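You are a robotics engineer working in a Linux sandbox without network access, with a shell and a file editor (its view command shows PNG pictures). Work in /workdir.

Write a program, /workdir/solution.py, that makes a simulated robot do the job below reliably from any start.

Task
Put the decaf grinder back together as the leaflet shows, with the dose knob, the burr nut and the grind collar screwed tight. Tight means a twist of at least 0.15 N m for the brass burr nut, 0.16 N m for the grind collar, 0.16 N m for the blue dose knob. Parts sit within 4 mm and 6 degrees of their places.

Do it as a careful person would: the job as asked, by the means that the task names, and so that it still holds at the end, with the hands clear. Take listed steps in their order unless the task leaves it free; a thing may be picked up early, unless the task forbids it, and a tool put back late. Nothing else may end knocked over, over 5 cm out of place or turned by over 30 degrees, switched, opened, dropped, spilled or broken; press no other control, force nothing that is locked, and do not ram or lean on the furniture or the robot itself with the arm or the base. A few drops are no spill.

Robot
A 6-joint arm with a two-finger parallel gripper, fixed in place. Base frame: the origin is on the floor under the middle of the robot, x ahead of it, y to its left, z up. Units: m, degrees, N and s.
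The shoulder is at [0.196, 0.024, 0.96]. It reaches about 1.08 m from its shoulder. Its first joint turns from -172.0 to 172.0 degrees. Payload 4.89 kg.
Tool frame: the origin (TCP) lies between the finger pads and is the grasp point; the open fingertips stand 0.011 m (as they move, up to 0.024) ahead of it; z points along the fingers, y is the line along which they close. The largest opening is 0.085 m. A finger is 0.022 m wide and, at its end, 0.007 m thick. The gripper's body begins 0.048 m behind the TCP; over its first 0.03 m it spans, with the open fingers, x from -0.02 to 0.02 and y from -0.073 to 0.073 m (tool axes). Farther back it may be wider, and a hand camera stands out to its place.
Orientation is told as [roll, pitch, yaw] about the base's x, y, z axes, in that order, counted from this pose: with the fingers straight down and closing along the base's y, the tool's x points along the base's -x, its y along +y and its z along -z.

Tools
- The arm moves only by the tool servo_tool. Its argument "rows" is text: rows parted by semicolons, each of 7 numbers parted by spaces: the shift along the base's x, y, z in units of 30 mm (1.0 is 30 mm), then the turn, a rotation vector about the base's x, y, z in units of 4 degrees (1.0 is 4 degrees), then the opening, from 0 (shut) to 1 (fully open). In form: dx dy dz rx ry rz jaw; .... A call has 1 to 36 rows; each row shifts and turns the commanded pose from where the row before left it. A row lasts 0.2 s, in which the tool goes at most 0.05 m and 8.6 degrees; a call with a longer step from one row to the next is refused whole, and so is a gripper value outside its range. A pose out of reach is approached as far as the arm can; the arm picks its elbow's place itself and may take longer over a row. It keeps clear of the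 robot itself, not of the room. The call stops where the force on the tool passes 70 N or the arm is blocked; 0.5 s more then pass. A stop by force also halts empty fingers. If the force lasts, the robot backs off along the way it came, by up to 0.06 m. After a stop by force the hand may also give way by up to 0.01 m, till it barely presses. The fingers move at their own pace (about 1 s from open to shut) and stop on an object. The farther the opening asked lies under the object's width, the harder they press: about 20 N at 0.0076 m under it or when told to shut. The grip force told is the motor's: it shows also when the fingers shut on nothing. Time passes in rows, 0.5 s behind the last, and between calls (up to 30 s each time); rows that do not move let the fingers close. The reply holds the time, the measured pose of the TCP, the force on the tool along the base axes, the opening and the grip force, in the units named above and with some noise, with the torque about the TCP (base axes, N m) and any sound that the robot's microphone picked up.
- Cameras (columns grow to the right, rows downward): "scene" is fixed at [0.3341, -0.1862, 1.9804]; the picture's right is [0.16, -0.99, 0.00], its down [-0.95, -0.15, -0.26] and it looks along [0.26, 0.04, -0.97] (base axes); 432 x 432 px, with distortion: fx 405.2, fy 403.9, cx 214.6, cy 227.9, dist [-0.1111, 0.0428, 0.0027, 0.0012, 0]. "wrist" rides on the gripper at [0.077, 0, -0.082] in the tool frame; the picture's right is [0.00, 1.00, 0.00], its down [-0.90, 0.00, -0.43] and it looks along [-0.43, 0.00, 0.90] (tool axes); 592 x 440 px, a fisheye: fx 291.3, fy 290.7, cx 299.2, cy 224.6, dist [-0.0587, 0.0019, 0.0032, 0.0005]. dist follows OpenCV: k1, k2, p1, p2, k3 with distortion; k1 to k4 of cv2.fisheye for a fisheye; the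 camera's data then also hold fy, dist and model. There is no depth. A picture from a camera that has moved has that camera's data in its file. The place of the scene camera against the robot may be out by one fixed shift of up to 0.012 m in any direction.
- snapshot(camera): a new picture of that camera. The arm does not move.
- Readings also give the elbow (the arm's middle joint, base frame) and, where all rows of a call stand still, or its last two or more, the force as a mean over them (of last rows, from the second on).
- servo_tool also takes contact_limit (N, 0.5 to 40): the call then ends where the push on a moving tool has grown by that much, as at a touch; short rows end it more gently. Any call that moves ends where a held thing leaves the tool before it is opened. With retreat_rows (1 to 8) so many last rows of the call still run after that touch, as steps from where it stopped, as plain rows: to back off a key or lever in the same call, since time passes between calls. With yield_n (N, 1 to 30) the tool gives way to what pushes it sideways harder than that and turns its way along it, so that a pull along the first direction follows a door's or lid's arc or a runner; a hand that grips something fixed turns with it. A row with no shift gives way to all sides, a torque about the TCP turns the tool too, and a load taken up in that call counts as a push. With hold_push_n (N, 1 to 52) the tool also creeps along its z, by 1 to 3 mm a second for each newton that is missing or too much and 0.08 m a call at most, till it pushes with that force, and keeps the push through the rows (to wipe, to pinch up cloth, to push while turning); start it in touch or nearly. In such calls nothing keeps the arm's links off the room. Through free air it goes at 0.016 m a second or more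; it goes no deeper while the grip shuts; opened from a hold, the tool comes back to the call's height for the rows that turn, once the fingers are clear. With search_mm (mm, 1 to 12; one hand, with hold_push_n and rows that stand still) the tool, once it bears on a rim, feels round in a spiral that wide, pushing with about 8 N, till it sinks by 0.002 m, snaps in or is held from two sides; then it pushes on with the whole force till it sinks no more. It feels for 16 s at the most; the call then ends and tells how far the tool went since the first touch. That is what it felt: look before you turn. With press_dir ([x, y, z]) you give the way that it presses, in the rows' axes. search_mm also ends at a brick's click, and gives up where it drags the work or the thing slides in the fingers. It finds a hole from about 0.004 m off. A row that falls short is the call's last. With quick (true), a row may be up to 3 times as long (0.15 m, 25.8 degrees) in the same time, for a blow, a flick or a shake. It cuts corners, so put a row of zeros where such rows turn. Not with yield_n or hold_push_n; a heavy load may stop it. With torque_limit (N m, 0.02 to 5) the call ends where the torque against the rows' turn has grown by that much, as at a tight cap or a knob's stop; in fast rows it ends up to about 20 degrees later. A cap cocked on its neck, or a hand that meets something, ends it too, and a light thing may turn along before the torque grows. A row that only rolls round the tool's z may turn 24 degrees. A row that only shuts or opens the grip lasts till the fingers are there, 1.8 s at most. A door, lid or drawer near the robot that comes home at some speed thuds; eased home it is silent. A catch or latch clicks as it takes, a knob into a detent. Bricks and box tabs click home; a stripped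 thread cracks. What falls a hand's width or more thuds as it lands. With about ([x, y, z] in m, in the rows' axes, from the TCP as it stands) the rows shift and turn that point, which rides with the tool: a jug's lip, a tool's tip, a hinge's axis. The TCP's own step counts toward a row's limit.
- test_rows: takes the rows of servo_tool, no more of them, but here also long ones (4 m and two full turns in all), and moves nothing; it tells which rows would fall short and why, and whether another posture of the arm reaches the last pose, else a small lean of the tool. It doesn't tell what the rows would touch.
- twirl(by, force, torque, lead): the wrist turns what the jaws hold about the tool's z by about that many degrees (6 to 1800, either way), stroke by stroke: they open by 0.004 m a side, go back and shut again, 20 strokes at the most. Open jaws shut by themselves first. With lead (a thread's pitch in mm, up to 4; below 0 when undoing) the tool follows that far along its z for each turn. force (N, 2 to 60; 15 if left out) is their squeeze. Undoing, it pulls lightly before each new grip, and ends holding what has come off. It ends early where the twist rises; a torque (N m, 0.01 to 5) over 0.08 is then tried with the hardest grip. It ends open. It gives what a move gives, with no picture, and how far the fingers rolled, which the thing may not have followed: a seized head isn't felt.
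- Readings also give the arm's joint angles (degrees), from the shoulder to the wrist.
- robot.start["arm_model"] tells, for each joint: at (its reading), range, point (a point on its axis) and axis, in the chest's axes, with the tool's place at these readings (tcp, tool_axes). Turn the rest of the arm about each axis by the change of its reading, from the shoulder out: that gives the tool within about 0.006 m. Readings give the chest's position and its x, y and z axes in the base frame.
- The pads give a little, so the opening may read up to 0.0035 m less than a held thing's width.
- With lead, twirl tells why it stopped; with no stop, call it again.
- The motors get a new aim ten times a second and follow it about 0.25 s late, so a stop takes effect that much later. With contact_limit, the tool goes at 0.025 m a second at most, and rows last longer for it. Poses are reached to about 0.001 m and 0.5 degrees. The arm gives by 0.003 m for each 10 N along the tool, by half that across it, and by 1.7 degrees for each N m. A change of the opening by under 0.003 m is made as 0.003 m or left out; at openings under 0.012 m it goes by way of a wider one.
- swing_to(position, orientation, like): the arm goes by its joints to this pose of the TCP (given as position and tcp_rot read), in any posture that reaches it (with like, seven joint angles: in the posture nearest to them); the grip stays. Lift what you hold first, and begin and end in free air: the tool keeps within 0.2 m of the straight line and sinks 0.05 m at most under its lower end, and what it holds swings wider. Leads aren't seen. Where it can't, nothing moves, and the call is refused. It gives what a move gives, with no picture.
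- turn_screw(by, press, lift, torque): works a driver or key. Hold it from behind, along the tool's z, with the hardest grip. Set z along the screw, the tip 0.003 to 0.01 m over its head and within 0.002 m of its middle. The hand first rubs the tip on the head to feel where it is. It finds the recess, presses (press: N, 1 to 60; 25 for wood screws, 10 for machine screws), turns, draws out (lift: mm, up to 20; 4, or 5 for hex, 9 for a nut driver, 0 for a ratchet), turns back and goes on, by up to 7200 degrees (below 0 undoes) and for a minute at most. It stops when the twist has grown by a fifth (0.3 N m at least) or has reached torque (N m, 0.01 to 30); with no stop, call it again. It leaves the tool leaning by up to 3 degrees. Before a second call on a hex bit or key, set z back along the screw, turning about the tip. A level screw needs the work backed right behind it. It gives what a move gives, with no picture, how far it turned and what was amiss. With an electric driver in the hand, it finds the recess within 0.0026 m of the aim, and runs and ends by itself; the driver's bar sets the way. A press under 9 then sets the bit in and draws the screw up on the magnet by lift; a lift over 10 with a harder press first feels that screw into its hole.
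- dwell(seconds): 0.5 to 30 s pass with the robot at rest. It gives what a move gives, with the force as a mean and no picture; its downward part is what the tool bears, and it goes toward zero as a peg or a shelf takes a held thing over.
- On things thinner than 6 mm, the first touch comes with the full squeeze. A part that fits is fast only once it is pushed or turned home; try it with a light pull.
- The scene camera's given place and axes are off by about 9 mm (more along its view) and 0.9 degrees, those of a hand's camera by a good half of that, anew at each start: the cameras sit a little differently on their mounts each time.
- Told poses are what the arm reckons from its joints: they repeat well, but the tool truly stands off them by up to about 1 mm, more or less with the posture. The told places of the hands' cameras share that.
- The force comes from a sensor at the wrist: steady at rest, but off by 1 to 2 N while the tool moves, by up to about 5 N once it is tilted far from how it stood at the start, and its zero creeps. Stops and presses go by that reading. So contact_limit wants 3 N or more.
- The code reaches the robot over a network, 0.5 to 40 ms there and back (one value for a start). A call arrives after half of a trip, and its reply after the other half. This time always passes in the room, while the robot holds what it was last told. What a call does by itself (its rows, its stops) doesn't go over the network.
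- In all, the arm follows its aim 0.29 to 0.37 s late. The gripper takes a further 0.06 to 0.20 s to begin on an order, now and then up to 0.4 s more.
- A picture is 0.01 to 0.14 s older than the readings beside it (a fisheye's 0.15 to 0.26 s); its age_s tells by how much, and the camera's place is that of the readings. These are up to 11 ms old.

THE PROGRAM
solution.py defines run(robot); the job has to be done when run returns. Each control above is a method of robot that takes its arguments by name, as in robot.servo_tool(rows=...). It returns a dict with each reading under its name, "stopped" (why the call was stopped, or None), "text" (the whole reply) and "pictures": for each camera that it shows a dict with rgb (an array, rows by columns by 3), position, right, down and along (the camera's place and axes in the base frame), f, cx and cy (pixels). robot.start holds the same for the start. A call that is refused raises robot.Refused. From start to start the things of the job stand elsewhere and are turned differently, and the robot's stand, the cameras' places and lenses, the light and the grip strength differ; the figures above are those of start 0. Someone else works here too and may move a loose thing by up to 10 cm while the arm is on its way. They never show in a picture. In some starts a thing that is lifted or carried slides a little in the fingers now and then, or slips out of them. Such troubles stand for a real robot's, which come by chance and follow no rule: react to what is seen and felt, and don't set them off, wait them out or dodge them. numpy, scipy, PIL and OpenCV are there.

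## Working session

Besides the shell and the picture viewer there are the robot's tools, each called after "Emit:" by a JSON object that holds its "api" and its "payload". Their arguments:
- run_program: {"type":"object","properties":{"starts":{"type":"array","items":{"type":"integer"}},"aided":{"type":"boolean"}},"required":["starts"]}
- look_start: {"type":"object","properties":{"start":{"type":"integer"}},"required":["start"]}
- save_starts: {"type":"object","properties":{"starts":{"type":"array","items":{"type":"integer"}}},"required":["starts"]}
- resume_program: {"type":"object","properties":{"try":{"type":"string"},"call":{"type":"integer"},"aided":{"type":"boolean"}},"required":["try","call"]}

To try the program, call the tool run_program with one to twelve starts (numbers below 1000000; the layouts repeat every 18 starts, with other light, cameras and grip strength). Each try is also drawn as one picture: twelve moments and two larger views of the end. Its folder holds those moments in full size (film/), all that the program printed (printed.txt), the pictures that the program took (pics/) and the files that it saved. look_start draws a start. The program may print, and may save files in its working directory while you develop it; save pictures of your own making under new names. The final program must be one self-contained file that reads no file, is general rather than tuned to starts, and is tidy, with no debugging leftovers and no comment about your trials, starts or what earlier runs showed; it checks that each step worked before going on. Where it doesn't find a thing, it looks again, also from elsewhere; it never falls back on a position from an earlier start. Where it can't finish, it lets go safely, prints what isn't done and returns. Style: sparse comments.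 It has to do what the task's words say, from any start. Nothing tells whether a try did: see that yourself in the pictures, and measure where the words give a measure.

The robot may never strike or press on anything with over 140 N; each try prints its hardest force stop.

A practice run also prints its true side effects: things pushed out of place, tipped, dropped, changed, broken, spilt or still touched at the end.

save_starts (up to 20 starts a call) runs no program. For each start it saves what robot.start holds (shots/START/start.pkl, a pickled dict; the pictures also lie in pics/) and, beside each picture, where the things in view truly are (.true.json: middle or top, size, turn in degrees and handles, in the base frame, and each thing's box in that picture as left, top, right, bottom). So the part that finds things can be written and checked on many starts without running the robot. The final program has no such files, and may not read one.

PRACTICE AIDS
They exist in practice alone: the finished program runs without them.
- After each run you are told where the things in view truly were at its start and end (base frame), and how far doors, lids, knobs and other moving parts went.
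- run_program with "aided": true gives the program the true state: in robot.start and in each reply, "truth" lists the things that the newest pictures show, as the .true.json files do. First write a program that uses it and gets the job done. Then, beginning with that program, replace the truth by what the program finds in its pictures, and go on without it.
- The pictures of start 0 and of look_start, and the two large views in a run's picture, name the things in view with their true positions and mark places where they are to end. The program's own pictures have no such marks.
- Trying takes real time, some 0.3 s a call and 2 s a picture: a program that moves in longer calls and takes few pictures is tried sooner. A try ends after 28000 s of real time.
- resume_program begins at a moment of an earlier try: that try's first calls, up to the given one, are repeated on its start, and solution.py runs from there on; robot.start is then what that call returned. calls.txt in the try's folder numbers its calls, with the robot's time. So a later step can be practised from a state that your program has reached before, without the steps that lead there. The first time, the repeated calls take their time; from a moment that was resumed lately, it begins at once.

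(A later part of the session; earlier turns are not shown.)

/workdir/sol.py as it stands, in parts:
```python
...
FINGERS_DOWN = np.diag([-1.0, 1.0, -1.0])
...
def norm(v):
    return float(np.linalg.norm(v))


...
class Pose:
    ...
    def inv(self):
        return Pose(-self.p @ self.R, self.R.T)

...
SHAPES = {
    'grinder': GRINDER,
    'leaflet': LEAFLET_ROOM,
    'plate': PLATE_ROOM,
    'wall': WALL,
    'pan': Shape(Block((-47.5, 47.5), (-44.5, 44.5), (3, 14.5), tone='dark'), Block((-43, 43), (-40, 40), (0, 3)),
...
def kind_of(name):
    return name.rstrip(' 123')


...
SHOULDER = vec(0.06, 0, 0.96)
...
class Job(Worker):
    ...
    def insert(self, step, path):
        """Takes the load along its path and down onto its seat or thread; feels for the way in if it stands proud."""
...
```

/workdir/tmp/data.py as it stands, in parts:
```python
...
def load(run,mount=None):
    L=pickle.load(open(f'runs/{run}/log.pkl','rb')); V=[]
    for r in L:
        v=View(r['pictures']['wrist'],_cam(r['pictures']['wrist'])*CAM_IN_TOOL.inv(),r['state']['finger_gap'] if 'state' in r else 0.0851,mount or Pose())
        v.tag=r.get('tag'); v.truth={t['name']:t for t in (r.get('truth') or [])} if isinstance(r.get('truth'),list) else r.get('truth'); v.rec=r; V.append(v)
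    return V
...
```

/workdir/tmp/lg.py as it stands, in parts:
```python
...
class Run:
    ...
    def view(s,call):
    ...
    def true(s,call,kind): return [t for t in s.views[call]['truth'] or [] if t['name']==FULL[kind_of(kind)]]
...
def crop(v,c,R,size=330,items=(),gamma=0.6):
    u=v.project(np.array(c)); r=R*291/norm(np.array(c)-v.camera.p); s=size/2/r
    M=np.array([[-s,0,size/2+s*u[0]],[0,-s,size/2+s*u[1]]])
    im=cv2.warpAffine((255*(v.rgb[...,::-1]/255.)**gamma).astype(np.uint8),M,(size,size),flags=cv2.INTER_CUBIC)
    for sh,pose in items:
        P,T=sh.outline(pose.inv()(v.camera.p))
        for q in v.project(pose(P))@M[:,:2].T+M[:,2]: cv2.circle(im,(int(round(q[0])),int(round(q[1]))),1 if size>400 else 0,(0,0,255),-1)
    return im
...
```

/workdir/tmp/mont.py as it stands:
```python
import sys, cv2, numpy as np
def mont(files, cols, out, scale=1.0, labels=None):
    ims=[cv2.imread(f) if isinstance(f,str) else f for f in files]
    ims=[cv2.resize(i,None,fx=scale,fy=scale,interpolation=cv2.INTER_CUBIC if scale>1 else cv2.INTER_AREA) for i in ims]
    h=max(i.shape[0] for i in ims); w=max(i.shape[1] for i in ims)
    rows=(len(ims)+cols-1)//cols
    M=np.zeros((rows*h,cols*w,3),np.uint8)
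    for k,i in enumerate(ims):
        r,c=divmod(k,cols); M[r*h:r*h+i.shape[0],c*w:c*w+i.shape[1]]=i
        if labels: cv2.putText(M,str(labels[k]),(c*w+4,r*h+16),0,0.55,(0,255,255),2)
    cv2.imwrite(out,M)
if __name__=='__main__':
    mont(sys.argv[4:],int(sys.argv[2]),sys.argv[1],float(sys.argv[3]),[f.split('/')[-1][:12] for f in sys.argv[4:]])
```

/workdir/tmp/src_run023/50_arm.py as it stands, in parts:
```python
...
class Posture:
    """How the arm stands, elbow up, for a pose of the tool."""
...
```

```bash
cd /workdir && cat > tmp/a1.py <<'E'
# a1.py RUN name a b [radius]: notes, truth and crops
import sys; sys.path.insert(0,'tmp')
from lg import *
r=Run(sys.argv[1]); name=sys.argv[2]; a,b=int(sys.argv[3]),int(sys.argv[4]); R=float(sys.argv[5]) if len(sys.argv)>5 else 0.04
ims=[];lab=[]; sh=SHAPES[kind_of(name)]
for e in r.L:
    if not a<=e['call']<=b: continue
    if e['what']=='note':
        V=e['values']; s=f"{e['call']} {e['words']} "
        if 'score' in V: s+=f"sc {V['score']:.2f} "
        if V.get('pose') is not None:
            P=Pose(*V['pose']); s+=f"c {np.round(r.g.inv()(P(sh.middle))*1000).astype(int).tolist()} tilt {P.tilt:.0f} "
        if V.get('up'): s+='up '
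        if 'found' in V: s+=str(V['found'] and (round(V['found'][0],2),np.round(r.g.inv()(V['found'][1])*1000).tolist(),round(V['found'][2])))
        c=max([k for k in r.views if k<=e['call']]); ts=r.true(c,name)
        if ts and V.get('pose') is not None and e['words'][1] in (name,kind_of(name)):
            t=min(ts,key=lambda t:norm(np.array(t['centre'])-P(sh.middle)))
            s+=f"| true {np.round(r.g.inv()(np.array(t['centre']))*1000).astype(int).tolist()} tilt {t['tilt']} yaw {t['yaw']}"
            if c==e['call'] and len(ims)<20: ims.append(crop(r.view(c),t['centre'],R,size=240,items=[(sh,P)])); lab.append(str(c))
        print(s)
    elif e['what']=='call' and e['reading']['stopped']:
        q=e['reading']; print('   ',e['call'],e['args'],np.round(r.g.inv()(q['position'])*1000).astype(int).tolist(),[round(k) for k in q['tcp_rot']],q['ft_force'],round(q['finger_gap']*1000,1),q['stopped'][:50])
if ims: mont(ims,5,'tmp/o.png',1,lab)
E
python3 tmp/a1.py 023_start121 sweeper 107 292 0.05 | cut -c1-180
```

```text
109 ('sight', 'sweeper') sc 0.81 c [-229, -116, 8] tilt 0 | true [-230, -117, 10] tilt 0 yaw -132.0
111 ('sight', 'sweeper') sc 0.81 c [-229, -117, 8] tilt 0 | true [-230, -117, 10] tilt 0 yaw -132.0
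114 ('gripped', 'sweeper') c [-229, -117, 8] tilt 0 | true [-229, -116, 10] tilt 0 yaw -133.0
116 ('dropped', 'sweeper') c [-147, 80, 68] tilt 30 | true [-229, -116, 10] tilt 0 yaw -133.0
126 ('search', 'sweeper') (np.float64(0.46), [-139.0, 93.0, 16.0], 21)
132 ('sight', 'sweeper') sc 0.41 c [-137, 95, 25] tilt 21 up | true [-139, 96, 14] tilt 149 yaw 171.0
135 ('sight', 'sweeper') sc 0.43 c [-138, 95, 24] tilt 17 up | true [-139, 96, 14] tilt 149 yaw 171.0
147 ('sight', 'sweeper') sc 0.40 c [-135, 94, 24] tilt 22 up | true [-137, 94, 14] tilt 154 yaw 171.0
150 ('sight', 'sweeper') sc 0.42 c [-135, 94, 24] tilt 20 up | true [-137, 94, 14] tilt 154 yaw 171.0
162 ('sight', 'sweeper') sc 0.49 c [-134, 95, 23] tilt 14 up | true [-134, 93, 10] tilt 180 yaw 175.0
165 ('sight', 'sweeper') sc 0.48 c [-134, 95, 22] tilt 16 up | true [-134, 93, 10] tilt 180 yaw 175.0
180 ('search', 'sweeper') (np.float64(0.41), [-134.0, 93.0, 0.0], 0)
186 ('sight', 'sweeper') sc 0.43 c [-133, 94, 10] tilt 13 up | true [-134, 93, 10] tilt 180 yaw 175.0
189 ('sight', 'sweeper') sc 0.43 c [-134, 94, 13] tilt 16 up | true [-134, 93, 10] tilt 180 yaw 175.0
    191 {'contact_limit': 5} [-140, 94, 41] [-13, 4, 100] [-0.6, 0.5, 0.7] 36.1 stopped in row 7: the force on the tool changed by
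199 ('sight', 'sweeper') sc 0.28 c [-134, 95, 17] tilt 20 up | true [-131, 93, 10] tilt 180 yaw 176.0
205 ('search', 'sweeper') (np.float64(0.42), [-130.0, 93.0, 0.0], 0)
211 ('sight', 'sweeper') sc 0.43 c [-129, 94, 10] tilt 13 up | true [-131, 93, 10] tilt 180 yaw 176.0
214 ('sight', 'sweeper') sc 0.46 c [-129, 94, 10] tilt 13 up | true [-131, 93, 10] tilt 180 yaw 176.0
    217 {'contact_limit': 5} [-136, 105, 40] [-14, 29, 83] [-0.3, 1.7, -0.5] 36.1 stopped in row 7: the force on the tool changed by
225 ('sight', 'sweeper') sc 0.26 c [-131, 95, 16] tilt 24 up 
231 ('search', 'sweeper') (np.float64(0.49), [-126.0, 92.0, 0.0], 0)
237 ('sight', 'sweeper') sc 0.43 c [-126, 92, 8] tilt 0 
240 ('sight', 'sweeper') sc 0.28 c [-127, 92, 8] tilt 0 
    242 {'contact_limit': 5} [-135, 103, 36] [0, -15, -56] [-0.1, 1.6, 0.5] 28.9 stopped in row 7: the force on the tool changed by
250 ('search', 'sweeper') (np.float64(0.47), [-121.0, 91.0, 14.0], 27)
256 ('sight', 'sweeper') sc 0.48 c [-121, 95, 20] tilt 23 up | true [-121, 92, 10] tilt 180 yaw -173.0
259 ('sight', 'sweeper') sc 0.47 c [-121, 95, 21] tilt 22 up | true [-121, 92, 10] tilt 180 yaw -173.0
271 ('sight', 'sweeper') sc 0.49 c [-121, 95, 21] tilt 24 up | true [-121, 92, 10] tilt 180 yaw -173.0
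274 ('sight', 'sweeper') sc 0.52 c [-121, 94, 21] tilt 14 up | true [-121, 92, 10] tilt 180 yaw -173.0
286 ('sight', 'sweeper') sc 0.55 c [-121, 93, 21] tilt 0 up | true [-121, 92, 10] tilt 180 yaw -173.0
288 ('sight', 'sweeper') sc 0.57 c [-121, 92, 21] tilt 0 up | true [-121, 92, 10] tilt 180 yaw -173.0
291 ('failed', 'sweeper') 
```

View /workdir/tmp/o.png

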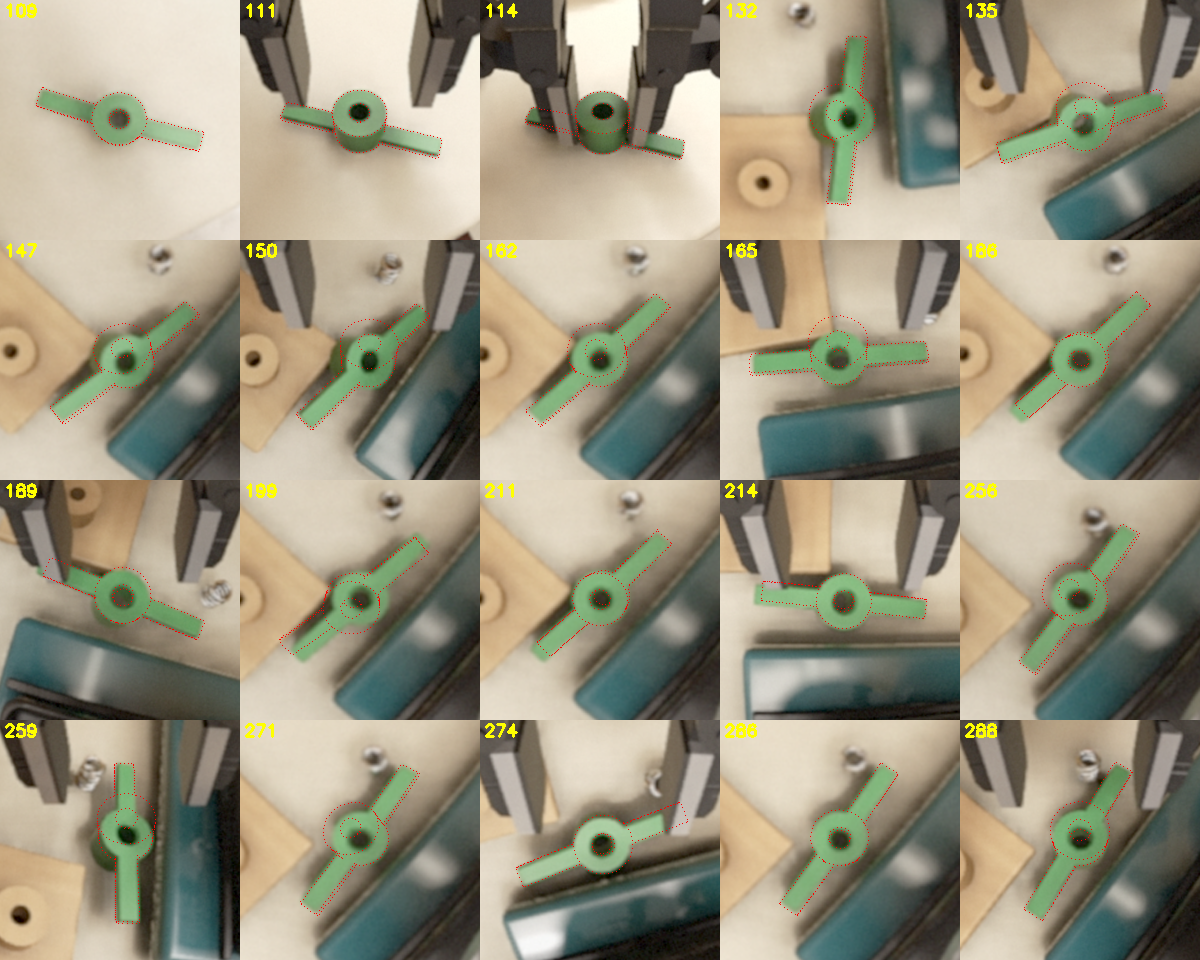

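```bash
cd /workdir && python3 tmp/a1.py 023_start122 knob 114 182 0.05 | cut -c1-200; python3 tmp/lg.py 023_start122 128 150 | cut -c1-220 | grep servo; python3 tmp/a1.py 023_start120 carrier 893 1060 0.07 | cut -c1-180 | head -50
```

```text
116 ('sight', 'knob') sc 0.87 c [28, 471, 6] tilt 0 | true [29, 470, 7] tilt 0 yaw -148.0
118 ('sight', 'knob') sc 0.85 c [28, 470, 6] tilt 0 | true [29, 470, 7] tilt 0 yaw -148.0
121 ('gripped', 'knob') c [27, 471, 6] tilt 0 | true [28, 471, 7] tilt 0 yaw -148.0
124 ('dropped', 'knob') c [-128, 78, 46] tilt 55 | true [28, 471, 7] tilt 0 yaw -148.0
134 ('search', 'knob') (np.float64(0.69), [-113.0, 91.0, 12.0], 90)
140 ('sight', 'knob') sc 0.79 c [-114, 97, 12] tilt 90 | true [-114, 97, 13] tilt 90 yaw 144.0
143 ('sight', 'knob') sc 0.76 c [-114, 97, 12] tilt 90 | true [-114, 97, 13] tilt 90 yaw 144.0
146 ('gripped', 'knob') c [-115, 97, 12] tilt 90 | true [-115, 96, 12] tilt 90 yaw 144.0
160 ('hover', 'knob') c [-101, -159, 31] tilt 0 | true [-101, -160, 30] tilt 0 yaw 59.0
    161 {'contact_limit': 4} [-119, -165, 26] [0, -38, -30] [0.3, -1.9, 0.8] 24.8 stopped in row 5: the force on the tool changed by
165 ('sight', 'knob') sc 0.88 c [-97, -161, 6] tilt 0 | true [-97, -161, 7] tilt 0 yaw 57.0
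167 ('sight', 'knob') sc 0.86 c [-97, -161, 6] tilt 0 | true [-97, -161, 7] tilt 0 yaw 57.0
170 ('gripped', 'knob') c [-97, -161, 6] tilt 0 | true [-97, -161, 7] tilt 0 yaw 57.0
172 ('hover', 'knob') c [-120, 1, 167] tilt 0 | true [-120, 1, 167] tilt 0 yaw 72.0
    174 {'contact_limit': 4} [-120, 0, 172] [-1, 0, -60] [0.7, 0.4, 0.5] 24.4 stopped in row 5: the force on the tool changed by
174 ('lowered', 'knob') c [-120, 0, 151] tilt 0 | true [-120, 1, 167] tilt 0 yaw 72.0
176 ('twirled', 'knob') c [-120, 0, 148] tilt 1 | true [-120, 1, 167] tilt 0 yaw 72.0
177 ('twirled', 'knob') c [-121, -1, 146] tilt 1 | true [-120, 1, 167] tilt 0 yaw 72.0
    178 {'by': 610.0, 'force': 40, 'torque': 0.24, 'lead': 1.25} [-120, 0, 166] [0, 1, -68] [0.2, 0.7, 0.3] 37.6 the twist at the wrist rose to the torque asked fo
178 ('twirled', 'knob') c [-120, 0, 145] tilt 1 | true [-120, 1, 167] tilt 0 yaw 72.0
181 ('seen', 'knob') sc 0.68 c [-120, 0, 143] tilt 0 | true [-120, -1, 143] tilt 0 yaw 66.0
128 260.9 servo 6 {} [-165, 170, 115] [-1, -55, -112] [0.4, -4.0, 0.2] [0.24, -0.04, -0.26] 32.8  
129 265.4 servo 19 {} [-158, -12, 220] [0, 0, -45] [0.1, -0.1, -0.5] [0.0, 0.02, 0.0] 32.8  
131 267.5 servo 7 {} [-18, 78, 260] [0, 0, -45] [0.2, 0.4, 0.2] [-0.08, 0.02, 0.02] 32.8  
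133 269.6 servo 7 {} [-158, 168, 220] [0, 0, -44] [0.3, -0.1, 0.0] [0.02, 0.03, 0.0] 32.8  
135 272.6 servo 7 {} [-148, -22, 190] [0, 0, -43] [0.4, 0.5, -0.5] [-0.07, 0.06, 0.0] 32.8  
137 274.9 servo 8 {} [-140, 195, 150] [0, 0, -42] [0.4, 0.1, -0.2] [-0.02, 0.06, 0.01] 32.8  
139 277.3 servo 9 {} [-77, 138, 151] [0, 0, 3] [0.4, 0.3, -0.3] [-0.06, 0.07, 0.0] 32.8  
141 283.8 servo 3 {} [-84, 140, 132] [-5, 10, 14] [1.0, -0.1, 0.5] [0.04, 0.11, -0.02] 38.8  
142 288.2 servo 15 {'contact_limit': 12} [-110, 147, 56] [24, 49, 73] [0.7, -1.8, 0.4] [0.12, -0.02, -0.21] 38.8  
144 291.0 servo 10 {'contact_limit': 5} [-113, 113, 31] [24, 49, 73] [0.5, -2.3, 1.0] [0.22, -0.1, -0.24] 38.8  
145 292.2 servo 1 {} [-113, 113, 31] [24, 49, 73] [0.6, -2.3, 1.4] [0.23, -0.09, -0.25] 24.8  
147 300.3 servo 36 {} [-176, -163, 231] [-16, -28, -13] [1.4, -1.6, 0.6] [0.2, 0.17, 0.0] 24.8  
148 302.7 servo 9 {} [-199, -205, 138] [0, -38, -30] [1.1, -1.3, -0.5] [0.08, 0.05, 0.04] 24.8  
149 306.4 servo 9 {'contact_limit': 12} [-198, -204, 61] [0, -38, -30] [1.2, -1.6, -0.3] [0.12, 0.07, 0.06] 24.8  ["out of reach, approached as far as the arm can: row 4 (row 4: the arm would meet the robot's body; short
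150 309.3 servo 8 {} [-189, -236, 142] [-1, -38, -36] [1.0, -1.9, -0.4] [0.14, 0.05, 0.07] 24.8  ["out of reach, approached as far as the arm can: row 7 (row 7: the arm would meet the robot's body; short by 0.007 m and 1
895 ('sight', 'carrier') sc 0.58 c [-16, 150, 27] tilt 0 | true [-16, 150, 27] tilt 0 yaw -123.0
898 ('sight', 'carrier') sc 0.47 c [-15, 150, 27] tilt 0 | true [-16, 150, 27] tilt 0 yaw -123.0
902 ('gripped', 'carrier') c [-16, 151, 27] tilt 0 | true [-16, 151, 27] tilt 0 yaw -123.0
    903 {} [-25, 149, 221] [0, 0, -33] [0.0, 0.7, 0.2] 2.9 stopped in row 8: the held thing left the tool; th
911 ('search', 'carrier') (np.float64(0.56), [-2.0, 149.0, 1.0], 0)
917 ('sight', 'carrier') sc 0.58 c [8, 152, 30] tilt 0 up | true [8, 152, 27] tilt 0 yaw -123.0
920 ('sight', 'carrier') sc 0.57 c [8, 152, 30] tilt 0 up | true [8, 152, 27] tilt 0 yaw -123.0
923 ('gripped', 'carrier') c [7, 152, 30] tilt 0 | true [8, 152, 27] tilt 0 yaw -123.0
    924 {} [-3, 150, 233] [0, 0, -33] [0.7, 0.8, 0.2] 5.0 stopped in row 8: the held thing left the tool; th
932 ('search', 'carrier') (np.float64(0.59), [-34.0, 137.0, 1.0], 0)
938 ('sight', 'carrier') sc 0.60 c [-24, 140, 30] tilt 0 up | true [-23, 139, 27] tilt 0 yaw -123.0
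941 ('sight', 'carrier') sc 0.59 c [-24, 140, 30] tilt 0 up | true [-23, 139, 27] tilt 0 yaw -123.0
945 ('gripped', 'carrier') c [-24, 139, 30] tilt 0 | true [-23, 139, 27] tilt 0 yaw -123.0
947 ('hover', 'carrier') c [10, 0, 249] tilt 0 | true [11, 0, 248] tilt 0 yaw -134.0
    949 {'contact_limit': 4} [0, 1, 261] [0, 0, -44] [0.0, 0.7, -2.5] 42.1 stopped in row 7: the force on the tool changed by
949 ('lowered', 'carrier') c [10, 1, 230] tilt 0 | true [11, 0, 248] tilt 0 yaw -134.0
950 ('searched', 'carrier') c [13, 0, 223] tilt 0 | true [11, 0, 248] tilt 0 yaw -134.0
952 ('hover', 'carrier') c [15, 0, 248] tilt 0 | true [15, 0, 245] tilt 15 yaw -135.0
    956 {'contact_limit': 4} [1, 0, 257] [0, 0, -44] [0.4, 0.4, -1.5] 42.1 stopped in row 8: the force on the tool changed by
956 ('lowered', 'carrier') c [11, 0, 226] tilt 0 | true [15, 0, 245] tilt 15 yaw -135.0
    957 {'hold_push_n': 8, 'search_mm': 7, 'press_dir': [0, 0, -1]} [4, -2, 254] [0, 0, -47] [-0.3, 1.0, 0.8] 41.8 stopped in row 2: it sank and bears again, or is h
957 ('searched', 'carrier') c [13, -2, 223] tilt 1 | true [15, 0, 245] tilt 15 yaw -135.0
959 ('hover', 'carrier') c [13, -2, 251] tilt 1 | true [12, -2, 249] tilt 15 yaw -132.0
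963 ('hover', 'carrier') c [-100, -239, 53] tilt 0 | true [-100, -238, 50] tilt 13 yaw -155.0
    965 {'contact_limit': 4} [-109, -235, 62] [0, 0, -75] [0.4, 1.2, -3.0] 41.0 stopped in row 6: the force on the tool changed by
969 ('sight', 'carrier') sc 0.15 c [-100, -241, 27] tilt 0 | true [-97, -241, 27] tilt 0 yaw -153.0
975 ('search', 'carrier') (np.float64(0.57), [-107.0, -238.0, 1.0], 0)
981 ('sight', 'carrier') sc 0.53 c [-109, -228, 28] tilt 0 | true [-97, -241, 27] tilt 0 yaw -153.0
984 ('sight', 'carrier') sc 0.40 c [-109, -228, 27] tilt 0 | true [-97, -241, 27] tilt 0 yaw -153.0
987 ('gripped', 'carrier') c [-109, -227, 27] tilt 0 | true [-97, -241, 27] tilt 0 yaw -153.0
    988 {} [-98, -230, 119] [0, 0, -60] [0.2, 1.1, 0.2] 10.1 stopped in row 5: the held thing left the tool; th
996 ('search', 'carrier') (np.float64(0.58), [-101.0, -227.0, 1.0], 0)
1002 ('sight', 'carrier') sc 0.52 c [-103, -217, 29] tilt 0 up | true [-90, -230, 27] tilt 0 yaw -153.0
1005 ('sight', 'carrier') sc 0.51 c [-103, -217, 28] tilt 0 | true [-90, -230, 27] tilt 0 yaw -153.0
1008 ('gripped', 'carrier') c [-103, -217, 28] tilt 0 | true [-91, -230, 27] tilt 0 yaw -153.0
1010 ('hover', 'carrier') c [-5, 9, 251] tilt 0 | true [10, 0, 251] tilt 0 yaw -135.0
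    1012 {'contact_limit': 4} [0, 0, 259] [0, 0, -45] [0.4, 0.5, -2.4] 42.1 stopped in row 7: the force on the tool changed by
1012 ('lowered', 'carrier') c [-5, 9, 229] tilt 0 | true [10, 0, 251] tilt 0 yaw -135.0
1013 ('searched', 'carrier') c [1, 12, 223] tilt 0 | true [10, 0, 251] tilt 0 yaw -135.0
1015 ('hover', 'carrier') c [1, 12, 248] tilt 0 | true [13, 2, 246] tilt 15 yaw -138.0
    1017 {'contact_limit': 4} [1, 0, 256] [0, 0, -46] [0.6, 0.7, -1.3] 42.1 stopped in row 8: the force on the tool changed by
1017 ('lowered', 'carrier') c [-4, 9, 226] tilt 0 | true [13, 2, 246] tilt 15 yaw -138.0
    1018 {'hold_push_n': 8, 'search_mm': 7, 'press_dir': [0, 0, -1]} [5, 0, 253] [0, 1, -45] [-0.3, 1.6, 0.4] 42.1 stopped in row 2: it sank and bears again, or is h
1018 ('searched', 'carrier') c [0, 9, 223] tilt 1 | true [13, 2, 246] tilt 15 yaw -138.0
1020 ('hover', 'carrier') c [0, 9, 251] tilt 1 | true [14, 0, 249] tilt 16 yaw -134.0
1024 ('hover', 'carrier') c [-100, -240, 53] tilt 0 | true [-94, -255, 51] tilt 15 yaw -165.0
    1025 {'contact_limit': 4} [-100, -250, 62] [0, 0, -76] [0.3, 0.6, -2.3] 42.1 stopped in row 7: the force on the tool changed by
1029 ('sight', 'carrier') sc 0.54 c [-98, -242, 27] tilt 0 | true [-89, -257, 27] tilt 0 yaw -164.0
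1032 ('sight', 'carrier') sc 0.45 c [-97, -242, 27] tilt 0 | true [-89, -257, 27] tilt 0 yaw -164.0
1036 ('gripped', 'carrier') c [-97, -242, 28] tilt 0 | true [-88, -257, 27] tilt 0 yaw -164.0
```

View /workdir/tmp/o.png

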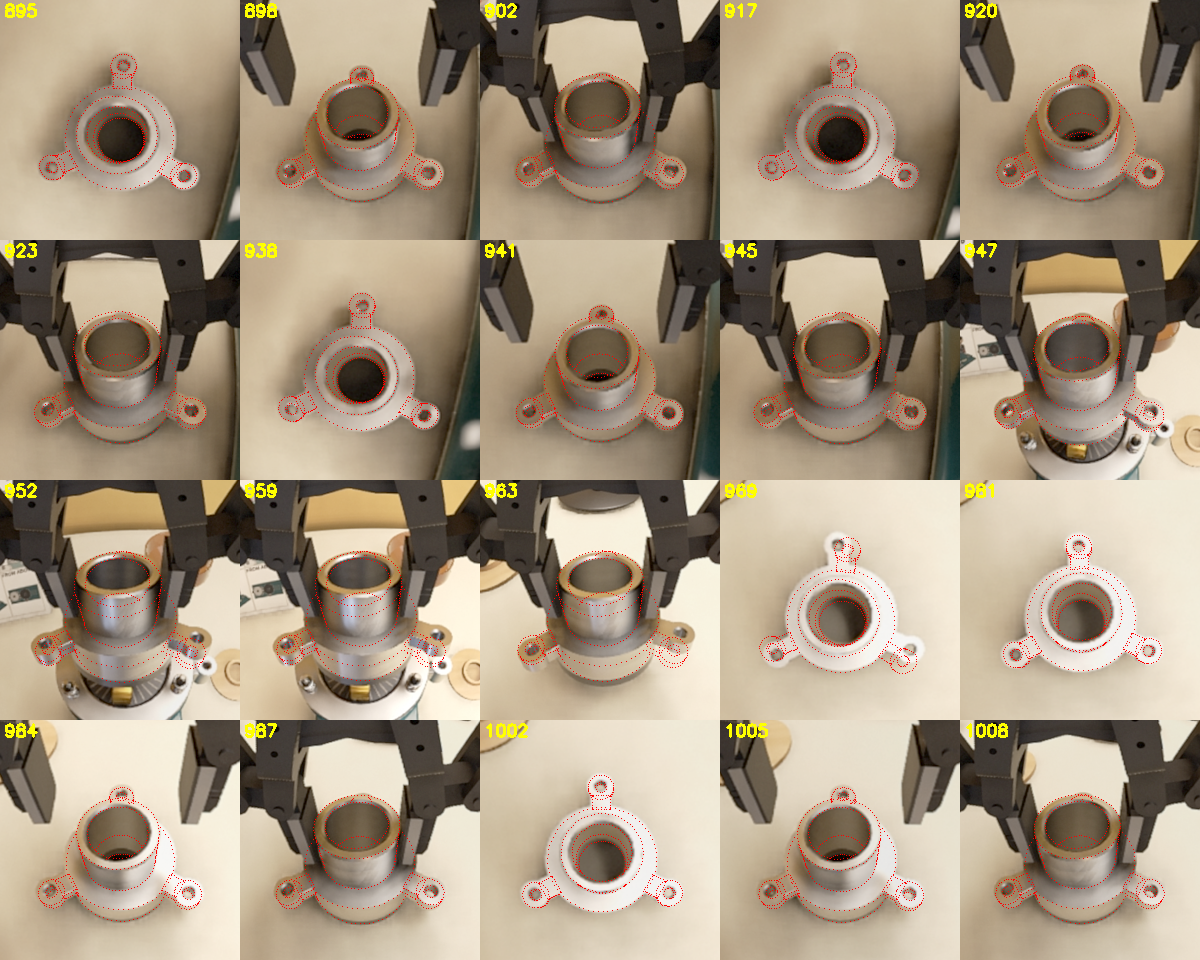

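```bash
cd /workdir && cat src/50_arm.py; cat > tmp/a2.py <<'E'
import sys; sys.path.insert(0,'tmp')
from lg import *
for d in sorted(glob.glob('keep/02*')+glob.glob('runs/01*')):
    try: L=pickle.load(open(d+'/log.pkl','rb'))
    except Exception: continue
    for e in L:
        if e['what']=='call' and any('out of reach' in x for x in e['extra']):
            q=e['reading']; R=Rotation.from_euler('xyz', q['tcp_rot'], degrees=True).as_matrix()@FINGERS_DOWN; T=Pose(q['position'],R); P=Posture(T)
            w=T.p-0.242*T.axis
            print(d[5:],e['call'],q['position'],[round(k) for k in q['tcp_rot']],'w',np.round(w,3),P.sound,[round(k) for k in q['joint angles']],[x for x in e['extra'] if 'reach' in x][0][48:150])
E
python3 tmp/a2.py | cut -c1-300
```

```text
SHOULDER = vec(0.06, 0, 0.96)
TWIST_RANGE = 168


class Posture:
    """How the arm stands, elbow up, for a pose of the tool."""
    UPPER, FORE = 0.425, 0.392

    def __init__(self, tool):
        self.wrist, self.axis = tool.p - 0.242 * tool.axis, tool.axis
        out = (self.wrist - SHOULDER) * (1, 1, 0)
        self.bearing = heading(out) - math.degrees(math.asin(0.134 / max(norm(out), 0.134)))
        self.ahead, self.side = toward(self.bearing), toward(self.bearing + 90)
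        back = unit(np.cross(self.side, tool.axis))
        self.knuckle = self.wrist + 0.1 * back
        self.span = math.hypot((self.knuckle - SHOULDER) @ self.ahead, self.knuckle[2] - SHOULDER[2])
        self.twist = math.degrees(math.atan2(np.cross(tool.R[:, 0], back) @ tool.axis, back @ tool.R[:, 0]))
        off_the_body = 0.15 + 1.6 * max(0.0, 0.945 - self.knuckle[2])
        self.in_reach = off_the_body < self.span < self.UPPER + self.FORE - 0.008
        self.sound = self.in_reach and abs(self.twist) < TWIST_RANGE and abs(self.side @ tool.axis) < 0.9

    def balls(self):
        """Centres and radii of balls that cover the forearm and the wrist."""
        end = self.knuckle - 0.127 * self.side
        cosine = (self.UPPER ** 2 + self.span ** 2 - self.FORE ** 2) / (2 * self.UPPER * self.span)
        rise = math.asin((end[2] - SHOULDER[2]) / self.span) + math.acos(np.clip(cosine, -1, 1))
        elbow = SHOULDER + self.UPPER * (math.cos(rise) * self.ahead + math.sin(rise) * UP)
        centres = [*np.linspace(elbow, end, 8), (end + self.knuckle) / 2, self.knuckle, self.wrist,
                   self.wrist + 0.06 * self.axis]
        return np.array(centres), np.array([48] * 7 + [60, 50, 62, 60, 46]) * MM


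def within_reach(pose):
    """The pose, drawn toward the shoulder until the arm reaches it."""
    for _ in range(100):
        posture = Posture(pose)
        if posture.in_reach:
            break
        pose = pose.moved(posture.ahead * math.copysign(5 * MM, 0.5 - posture.span))
    return pose


def split_turn(R):
    """A tool orientation as the rotation vector that tips it and the yaw before that."""
    tip = unit(np.cross(-UP, R[:, 2])) * math.radians(angle_between(-UP, R[:, 2]))
    return tip, heading((cv2.Rodrigues(-tip)[0] @ R @ FINGERS_DOWN)[:, 0])


def blend(a, b):
    """The degrees of turn from pose a to b within the wrist's range, and the tool's axes at any share of it."""
    tips, yaws = [], []
    for pose in (a, b):
        (tip, yaw), posture = split_turn(pose.R), Posture(pose)
        tips.append(tip)
        yaws.append(posture.bearing + posture.twist + wrap(yaw - posture.bearing - posture.twist))
    swing = math.degrees(norm(tips[1] - tips[0])) + abs(yaws[1] - yaws[0])
    return swing, lambda t: (cv2.Rodrigues(tips[0] + t * (tips[1] - tips[0]))[0]
                             @ tool_axes(yaws[0] + t * (yaws[1] - yaws[0])))


def between(a, b, step=0.048, turn=8.0):
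    """Poses that lead straight from a to b."""
    swing, axes = blend(a, b)
    n = max(1, math.ceil(norm(b.p - a.p) / step), math.ceil(swing / turn))
    return [Pose(a.p + t * (b.p - a.p), axes(t)) for t in np.arange(1, n + 1) / n]


def backed(tool, distance):
    return tool.moved(-distance * tool.axis)


def lifted(pose, height):
    return pose.moved(height * UP)
022_start115 443 [0.52, -0.2795, 0.837] [2, -64, -31] w [ 0.331 -0.173  0.945] False [-57, 48, 0, 142, 252, 65, -12] row 4 (row 4: the arm would meet the robot's body; short by 0.016 m and 0.0 degrees)
022_start115 444 [0.52, -0.2796, 0.8368] [2, -64, -31] w [ 0.331 -0.173  0.944] False [-57, 48, 0, 142, 252, 65, -12] row 17 (row 17: the arm would meet the robot's body; short by 0.016 m and 0.0 degrees)
022_start115 445 [0.5198, -0.2795, 0.8386] [3, -64, -32] w [ 0.33  -0.174  0.946] False [-57, 48, 0, 143, 251, 65, -12] row 17 (row 17: the arm would meet the robot's body; short by 0.017 m and 0.0 degrees)
022_start115 446 [0.5201, -0.2795, 0.8373] [3, -64, -32] w [ 0.331 -0.174  0.945] False [-57, 48, 0, 143, 252, 65, -12] row 1 (row 1: the arm would meet the robot's body; short by 0.004 m and 0.0 degrees)
022_start115 447 [0.5201, -0.2795, 0.8373] [3, -64, -32] w [ 0.331 -0.174  0.945] False [-57, 48, 0, 143, 252, 65, -12] row 1 (row 1: the arm would meet the robot's body; short by 0.005 m and 0.0 degrees)
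022_start115 449 [0.5155, -0.2767, 0.8408] [3, -64, -32] w [ 0.326 -0.171  0.948] False [-58, 48, 0, 144, 252, 65, -12] row 1 (row 1: the arm would meet the robot's body; short by 0.01 m and 0.0 degrees)
023_start119 642 [0.7306, -0.2281, 0.8137] [0, 52, 2] w [ 0.92  -0.22   0.964] False [-23, 82, 0, 6, 39, 110, -16] row 1 (row 1: joint 3 at its end (1 is at the shoulder); short by 0.005 m and 1.0 degrees)
023_start119 645 [0.7304, -0.228, 0.8144] [0, 52, 2] w [ 0.92  -0.221  0.964] False [-23, 82, 0, 4, 38, 110, -16] row 1 (row 1: joint 3 at its end (1 is at the shoulder); short by 0.005 m and 1.0 degrees)
023_start122 149 [0.2248, -0.3717, 0.8004] [0, -38, -30] w [ 0.096 -0.297  0.991] True [-110, 17, 0, 156, 181, 53, -77] row 4 (row 4: the arm would meet the robot's body; short by 0.014 m and 0.0 degrees)
023_start122 150 [0.2091, -0.4004, 0.8822] [-1, -38, -36] w [ 0.091 -0.311  1.073] True [-110, -3, 0, 151, 161, 54, -70] row 7 (row 7: the arm would meet the robot's body; short by 0.007 m and 1.0 degrees)
023_start122 151 [0.2093, -0.4002, 0.882] [-1, -38, -36] w [ 0.091 -0.311  1.073] True [-110, -3, 0, 151, 161, 54, -70] row 1 (row 1: the arm would meet the robot's body; short by 0.015 m and 2.0 degrees)
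023_start122 152 [0.2093, -0.4002, 0.882] [-1, -38, -36] w [ 0.091 -0.311  1.073] True [-110, -3, 0, 151, 161, 54, -70] row 1 (row 1: the arm would meet the robot's body; short by 0.015 m and 1.0 degrees)
023_start122 153 [0.2093, -0.4002, 0.882] [-1, -38, -36] w [ 0.091 -0.311  1.073] True [-110, -3, 0, 151, 161, 54, -70] row 1 (row 1: the arm would meet the robot's body; short by 0.015 m and 1.0 degrees)
023_start122 154 [0.2093, -0.4002, 0.882] [-1, -38, -36] w [ 0.091 -0.311  1.073] True [-110, -3, 0, 151, 161, 54, -70] row 1 (row 1: the arm would meet the robot's body; short by 0.022 m and 2.0 degrees)
023_start122 155 [0.2093, -0.4002, 0.882] [-1, -38, -36] w [ 0.091 -0.311  1.073] True [-110, -3, 0, 151, 161, 54, -70] row 1 (row 1: the arm would meet the robot's body; short by 0.021 m and 1.0 degrees)
023_start122 156 [0.2093, -0.4002, 0.882] [-1, -38, -36] w [ 0.091 -0.311  1.073] True [-110, -3, 0, 151, 161, 54, -70] row 1 (row 1: the arm would meet the robot's body; short by 0.013 m and 0.0 degrees)
023_start122 157 [0.2093, -0.4002, 0.882] [-1, -38, -36] w [ 0.091 -0.311  1.073] True [-110, -3, 0, 151, 161, 54, -70] row 1 (row 1: the arm would meet the robot's body; short by 0.013 m and 0.0 degrees)
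011_start22 888 [0.7967, -0.1141, 0.9461] [-180, -73, -105] w [ 0.739 -0.338  0.876] True [-37, 83, 0, 16, -30, 28, 145] row 2 (row 2: joint 3 at its end (1 is at the shoulder); short by 0.0 m and 0.0 degrees)
012_start43 38 [0.4235, 0.0501, 0.8174] [0, -23, 0] w [0.329 0.049 1.04 ] True [-19, 6, 0, 159, 187, 83, -17] row 2 (row 2: the arm would meet the robot's body; short by 0.01 m and 1.0 degrees)
012_start51 46 [0.4365, -0.0013, 0.7928] [0, -24, 0] w [ 0.337 -0.002  1.013] False [-29, 16, 0, 159, 197, 78, -27] row 2 (row 2: the arm would meet the robot's body; short by 0.0 m and 0.0 degrees)
012_start51 48 [0.4366, -0.0012, 0.7939] [0, -24, 0] w [ 0.337 -0.002  1.014] True [-29, 16, 0, 159, 197, 78, -27] row 1 (row 1: the arm would meet the robot's body; short by 0.015 m and 0.0 degrees)
```

```bash
cd /workdir && cat > tmp/a3.py <<'E'
import sys; sys.path.insert(0,'tmp')
from lg import *
rows=[]
for d in sorted(glob.glob('keep/02*')+glob.glob('runs/01[3-9]*')):
    try: L=pickle.load(open(d+'/log.pkl','rb'))
    except Exception: continue
    step='survey'; best=None
    for e in L:
        if e['what']=='state': step=e['name']
        if e['what']=='call' and 'joint angles' in e['reading']:
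            q=e['reading']; R=Rotation.from_euler('xyz', q['tcp_rot'], degrees=True).as_matrix()@FINGERS_DOWN; T=Pose(q['position'],R); P=Posture(T)
            if P.span<0.25 and (best is None or P.span<best[0]):
                end=P.knuckle-0.127*P.side
                best=(round(P.span,3),d[5:],step,e['call'],[round(k) for k in q['joint angles']],'ahead',round((P.knuckle-SHOULDER)@P.ahead,3),'z',round(P.knuckle[2],3),any('body' in x for x in e['extra']))
    if best: rows.append(best)
for r in sorted(rows): print(*r)
E
python3 tmp/a3.py | head -50; cat tmp/mock.py | head -80
```

```text
0.153 015_start68 pan 60 [-63, 2, 0, 159, 186, 82, -17] ahead 0.143 z 1.014 False
0.157 023_start123 pan 39 [-50, -8, 0, 158, 160, 79, -48] ahead 0.135 z 1.041 False
0.16 013_start43 pan 41 [-18, 3, 0, 158, 182, 83, -17] ahead 0.151 z 1.014 False
0.16 015_start69 pan 37 [-50, -8, 0, 158, 159, 79, -49] ahead 0.137 z 1.042 False
0.16 018_start79 pan 37 [-19, 3, 0, 158, 182, 83, -17] ahead 0.15 z 1.015 False
0.161 020_start97 pan 37 [-18, 3, 0, 158, 182, 84, -17] ahead 0.152 z 1.013 False
0.162 020_start96 pan 37 [-20, 4, 0, 158, 182, 83, -18] ahead 0.153 z 1.013 False
0.163 013_start51 pan 37 [-50, -8, 0, 158, 159, 79, -49] ahead 0.141 z 1.042 False
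0.164 015_start78 pan 36 [-20, 3, 0, 157, 181, 82, -18] ahead 0.155 z 1.015 False
0.165 018_start87 pan 37 [-49, -8, 0, 157, 159, 79, -48] ahead 0.141 z 1.046 False
0.169 023_start122 knob 149 [-110, 17, 0, 156, 181, 53, -77] ahead 0.168 z 0.977 True
0.17 018_start86 pan 40 [-41, 5, 0, 156, 183, 91, 4] ahead 0.162 z 1.012 False
0.172 018_start77 pan 39 [-47, 1, 0, 156, 173, 74, -45] ahead 0.16 z 1.023 False
0.174 013_start41 pan 37 [-48, 2, 0, 156, 172, 74, -46] ahead 0.163 z 1.023 False
0.174 015_start72 pan 60 [-47, 2, 0, 156, 173, 74, -45] ahead 0.163 z 1.022 False
0.175 013_start55 pan 36 [-81, 4, 0, 156, 177, 77, -34] ahead 0.165 z 1.017 False
0.175 020_start90 pan 37 [-48, 1, 0, 156, 172, 74, -46] ahead 0.163 z 1.024 False
0.175 020_start95 pan 39 [-47, 2, 0, 156, 173, 74, -44] ahead 0.163 z 1.022 False
0.177 015_start73 pan 37 [-80, 4, 0, 155, 177, 77, -34] ahead 0.167 z 1.019 False
0.178 020_start91 pan 37 [-80, 4, 0, 155, 177, 78, -33] ahead 0.168 z 1.018 False
0.196 022_start114 spring 2 284 [-33, 4, 0, 153, 201, 98, 8] ahead 0.186 z 1.024 False
0.207 015_start64 pan 36 [-25, 8, 0, 151, 179, 81, -23] ahead 0.2 z 1.014 False
0.208 023_start118 pan 38 [-24, 8, 0, 151, 179, 81, -23] ahead 0.2 z 1.016 False
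0.209 015_start71 pan 37 [-25, 8, 0, 151, 179, 81, -24] ahead 0.201 z 1.016 False
0.209 018_start82 pan 53 [-24, 8, 0, 151, 179, 82, -22] ahead 0.201 z 1.015 False
0.209 020_start89 pan 37 [-24, 8, 0, 151, 179, 81, -22] ahead 0.201 z 1.015 False
0.211 015_start75 pan 36 [-33, 8, 0, 150, 177, 78, -31] ahead 0.203 z 1.018 False
0.212 023_start119 pan 39 [-15, 9, 0, 150, 180, 84, -14] ahead 0.205 z 1.014 False
0.214 015_start65 pan 39 [-15, 9, 0, 150, 180, 85, -14] ahead 0.207 z 1.014 False
0.214 015_start66 pan 39 [-41, 10, 0, 150, 182, 91, 4] ahead 0.208 z 1.011 False
0.214 020_start93 pan 38 [-33, 8, 0, 150, 176, 78, -31] ahead 0.206 z 1.019 False
0.214 022_start113 nut 197 [-50, 40, 0, 150, 235, 86, -3] ahead 0.205 z 0.899 False
0.215 018_start83 pan 38 [-15, 9, 0, 150, 180, 84, -14] ahead 0.209 z 1.014 False
0.216 018_start84 pan 37 [-40, 10, 0, 150, 182, 92, 4] ahead 0.21 z 1.01 False
0.216 023_start120 pan 40 [-41, 9, 0, 150, 181, 91, 4] ahead 0.209 z 1.013 False
0.245 022_start115 guard 442 [-57, 31, 0, 145, 237, 65, -12] ahead 0.243 z 0.934 False
import sys,pickle,time,copy,random; sys.path.insert(0,'.')
import sol; from sol import *
res={**pickle.load(open('tmp/scenes_new0.pkl','rb')),**pickle.load(open('tmp/scenes_new1.pkl','rb'))}
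S0=pickle.load(open('shots/0/start.pkl','rb'))
CAM=Pose(S0['position'],FINGERS_DOWN).inv()*told_camera(S0['pictures']['wrist'])
class Mock:
    class Refused(Exception): pass
    def __init__(s,run,slip):
        s.g=Pose(*res[run]['grinder'][1:]); s.sc=Scene(s.g); s.pl=Planner(s.sc); s.slip=slip
        for n,(k,p,R) in res[run].items():
            if k not in('leaflet','grinder','wall'):
                t=Thing(k,Pose(p,R))
                if k=='spring' and t.pose.tilt>20 and t.bottom>s.sc.table+0.004: t=Thing(k,Pose((*t.centre[:2],s.sc.floors(t)[-1]),s.g.R))
                s.sc.things[n]=t
        s.pose=Pose(S0['position'],FINGERS_DOWN); s.gap=0.085; s.t=0; s.held=None; s.start={**S0}; s.bad={}; s.trace=[]; s.carry=0; s.twirled=0; s.pics=0; s.picks=0
    def reading(s,stopped=None,**k):
        return dict(time_s=s.t,position=list(s.pose.p),tcp_rot=list(Rotation.from_matrix(s.pose.R@FINGERS_DOWN).as_euler('xyz',degrees=True)),finger_gap=s.gap,ft_force=[0,0,0],stopped=stopped,text='',**k)
    def snapshot(s,camera):
        c=s.pose*CAM; s.pics+=1; return dict(pictures={'wrist':{**S0['pictures']['wrist'],'position':c.p,'right':c.R[:,0],'down':c.R[:,1],'along':c.R[:,2]}})
    def letgo(s):
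        n,l=s.held; s.sc.things[n]=Thing(l.kind,s.pose*l.pose); s.held=None
    def twirl(s,by,force,torque=None,lead=0):
        assert 6<=abs(by)<=1800
        st=[k for k in STEPS if k.name==s.held[0]][0]; r=min(by,st.turns*360-s.twirled); s.twirled+=r; s.pose=lifted(s.pose,-r/360*lead*MM); s.t+=r/360*25
        return s.reading('the twist at the wrist rose to the torque asked for' if r<by else None,**{'fingers rolled':r})
    def servo_tool(s,rows,contact_limit=None,**k):
        rows=[np.array(r.split(),float) for r in rows.split(';')]; assert len(rows)<=36
        for r in rows:
            assert norm(r[:3])*0.03<=0.0501 and norm(r[3:6])*4<=8.6,r
            s.t+=max(0.2,norm(r[:3])*0.03/0.025 if contact_limit else 0)
            s.pose=Pose(s.pose.p+r[:3]*0.03,Rotation.from_rotvec(r[3:6]*4,degrees=True).as_matrix()@s.pose.R)
            want=r[6]*0.085
            if s.held and want>s.gap+0.002: s.letgo()
            if not s.held:
                was,s.gap=s.gap,want
                if want==0:
                    X=np.stack(np.meshgrid(np.arange(-10,10.1,2)*MM,np.arange(-1,1.001,0.02)*was/2,tip_reach(was-0.012)-np.arange(1,20,2)*MM),-1).reshape(-1,3)
                    hits={n:X[t.distance(s.pose(X))<0] for n,t in s.sc.things.items() if t.kind in HOLDS}; n=max(hits,key=lambda n:len(hits[n]))
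                    t=s.sc.things[n]
                    if len(hits[n]):
                        s.held=(n,Thing(t.kind,s.pose.inv()*t.pose)); del s.sc.things[n]; s.gap=np.ptp(hits[n][:,1])+0.0005; s.carry=0; s.twirled=0; s.t+=1; s.doom=random.uniform(3,40) if random.random()<s.slip else 1e9; s.picks+=1
            if not Posture(s.pose).sound: s.bad['unsound',s.held and s.held[0]]=round(Posture(s.pose).twist),round(Posture(s.pose).span,3)
            if not contact_limit and norm(r[:3])>0:
                d,h=s.pl.gaps(s.pose,s.gap,load=s.held and s.held[1])
                for n,x in {**d,'table':h}.items():
                    if x<0.0 and n!='leaflet': s.bad[n,s.held and s.held[0]]=min(s.bad.get((n,s.held and s.held[0]),9),round(x*1000,1))
            if s.held:
                n,l=s.held; p=s.pose*l.pose; low=p(l.shape.corners)[:,2].min(); s.trace.append((n,s.g.inv()(p(l.shape.middle)),low-s.sc.table)); s.carry+=1
                st=[k for k in STEPS if k.name==n][0]; seat=s.g(st.seat); near=norm((p.p-seat)[:2])<0.01
                if s.carry>s.doom:
                    tilt=random.choice((0,*TILTS.get(l.kind,()))); s.held=None; s.gap=0
                    for k in range(999):
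                        c=p(l.shape.middle)+vec(random.gauss(0,0.01+k*0.001),random.gauss(0,0.01+k*0.001))
                        t=Thing(l.kind,Pose((*c[:2],s.sc.floors(Thing('nut',Pose(c)))[-1]),spin(UP,random.uniform(0,360)))*resting(l.shape,spin((0,1,0),tilt))); P=t.pose(t.shape.skin)+0.002*UP
                        if min(s.sc.distances(P,np.zeros(len(P)),['leaflet']).values(),default=1)>0.001 and s.g.inv()(c)[0]>-0.28: break
                    s.sc.things[n]=t; s.last=(n,tilt,np.round(s.g.inv()(t.centre)*1000).tolist(),{k:round(float(v)*1000) for k,v in s.sc.distances(P,np.zeros(len(P)),['leaflet',n],0.05).items() if v<0.05})
                    print('   mock slip',n,tilt); return s.reading('the held thing left the tool')
                floor=seat[2]+st.thread if near else s.sc.table
                if contact_limit and n=='pan' and near and r[2]==0 and s.g.inv()(p.p)[0]>-0.118: return s.reading('contact')
                if contact_limit and low<floor: s.pose=lifted(s.pose,floor-low); return s.reading('contact')
        s.t+=0.6
        return s.reading()
def play(run,slip=0):
    m=Mock(run,slip)
    def register(self): self.scene=Scene(m.g); self.planner=Planner(self.scene); self.hand.move(Pose((0.62,-0.12,1.2),tool_axes(0))); return []
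    def find(self,names,views,*a,**k):
        for n in names:
            if n not in self.things and n in m.sc.things: self.things[n]=Thing(m.sc.things[n].kind,m.sc.things[n].pose,score=0.9)
    Seeker.register=register; Scene.find=find; Scene.find_perched=lambda *a:None; Scene.mask=lambda *a,**k:None
    Scene.examine=lambda self,th,v,*a:next((Thing(t.kind,t.pose,score=0.9) for t in m.sc.things.values() if t.kind==th.kind and norm(t.centre-th.centre)<0.008),Thing(th.kind,th.pose))
    sol.refine=lambda sh,p,v,r=None:p; sol.likeness=lambda sh,p,v,*a:0.8*any(t.shape is sh and norm(t.centre-p(sh.middle))<0.009 for t in m.sc.things.values()); sol.sag=lambda sh,p,*a:p; sol.match_outline=lambda sh,ps,v,reach=0:(sol.likeness(sh,ps[0],v),ps[0])
    t0=time.time(); sol.run(m); print(run,'cpu',round(time.time()-t0),'sim',round(m.t),'pics',m.pics,'picks',m.picks,m.bad,getattr(m,'last',''),flush=True)
    return m
def draw(m,run):
    im=np.full((760,1260,3),255,np.uint8); f=lambda p:(int(630-p[1]*1000),int(430-p[0]*1000))
    for n,(k,p,R) in res[run].items():
        for so in SHAPES[k].solids: cv2.fillConvexPoly(im,cv2.convexHull(np.int32([f(q) for q in m.g.inv()(Pose(p,R)(so.hull))])),(200,200,200))
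    for (n,p,h),(n2,q,h2) in zip(m.trace,m.trace[1:]):
        if n==n2: c=min(1,max(h,h2)/0.15); cv2.line(im,f(p),f(q),(0,int(200*(1-c)),int(255*c)),2)
        else: cv2.putText(im,n2,f(q),0,0.5,(255,0,0))
```

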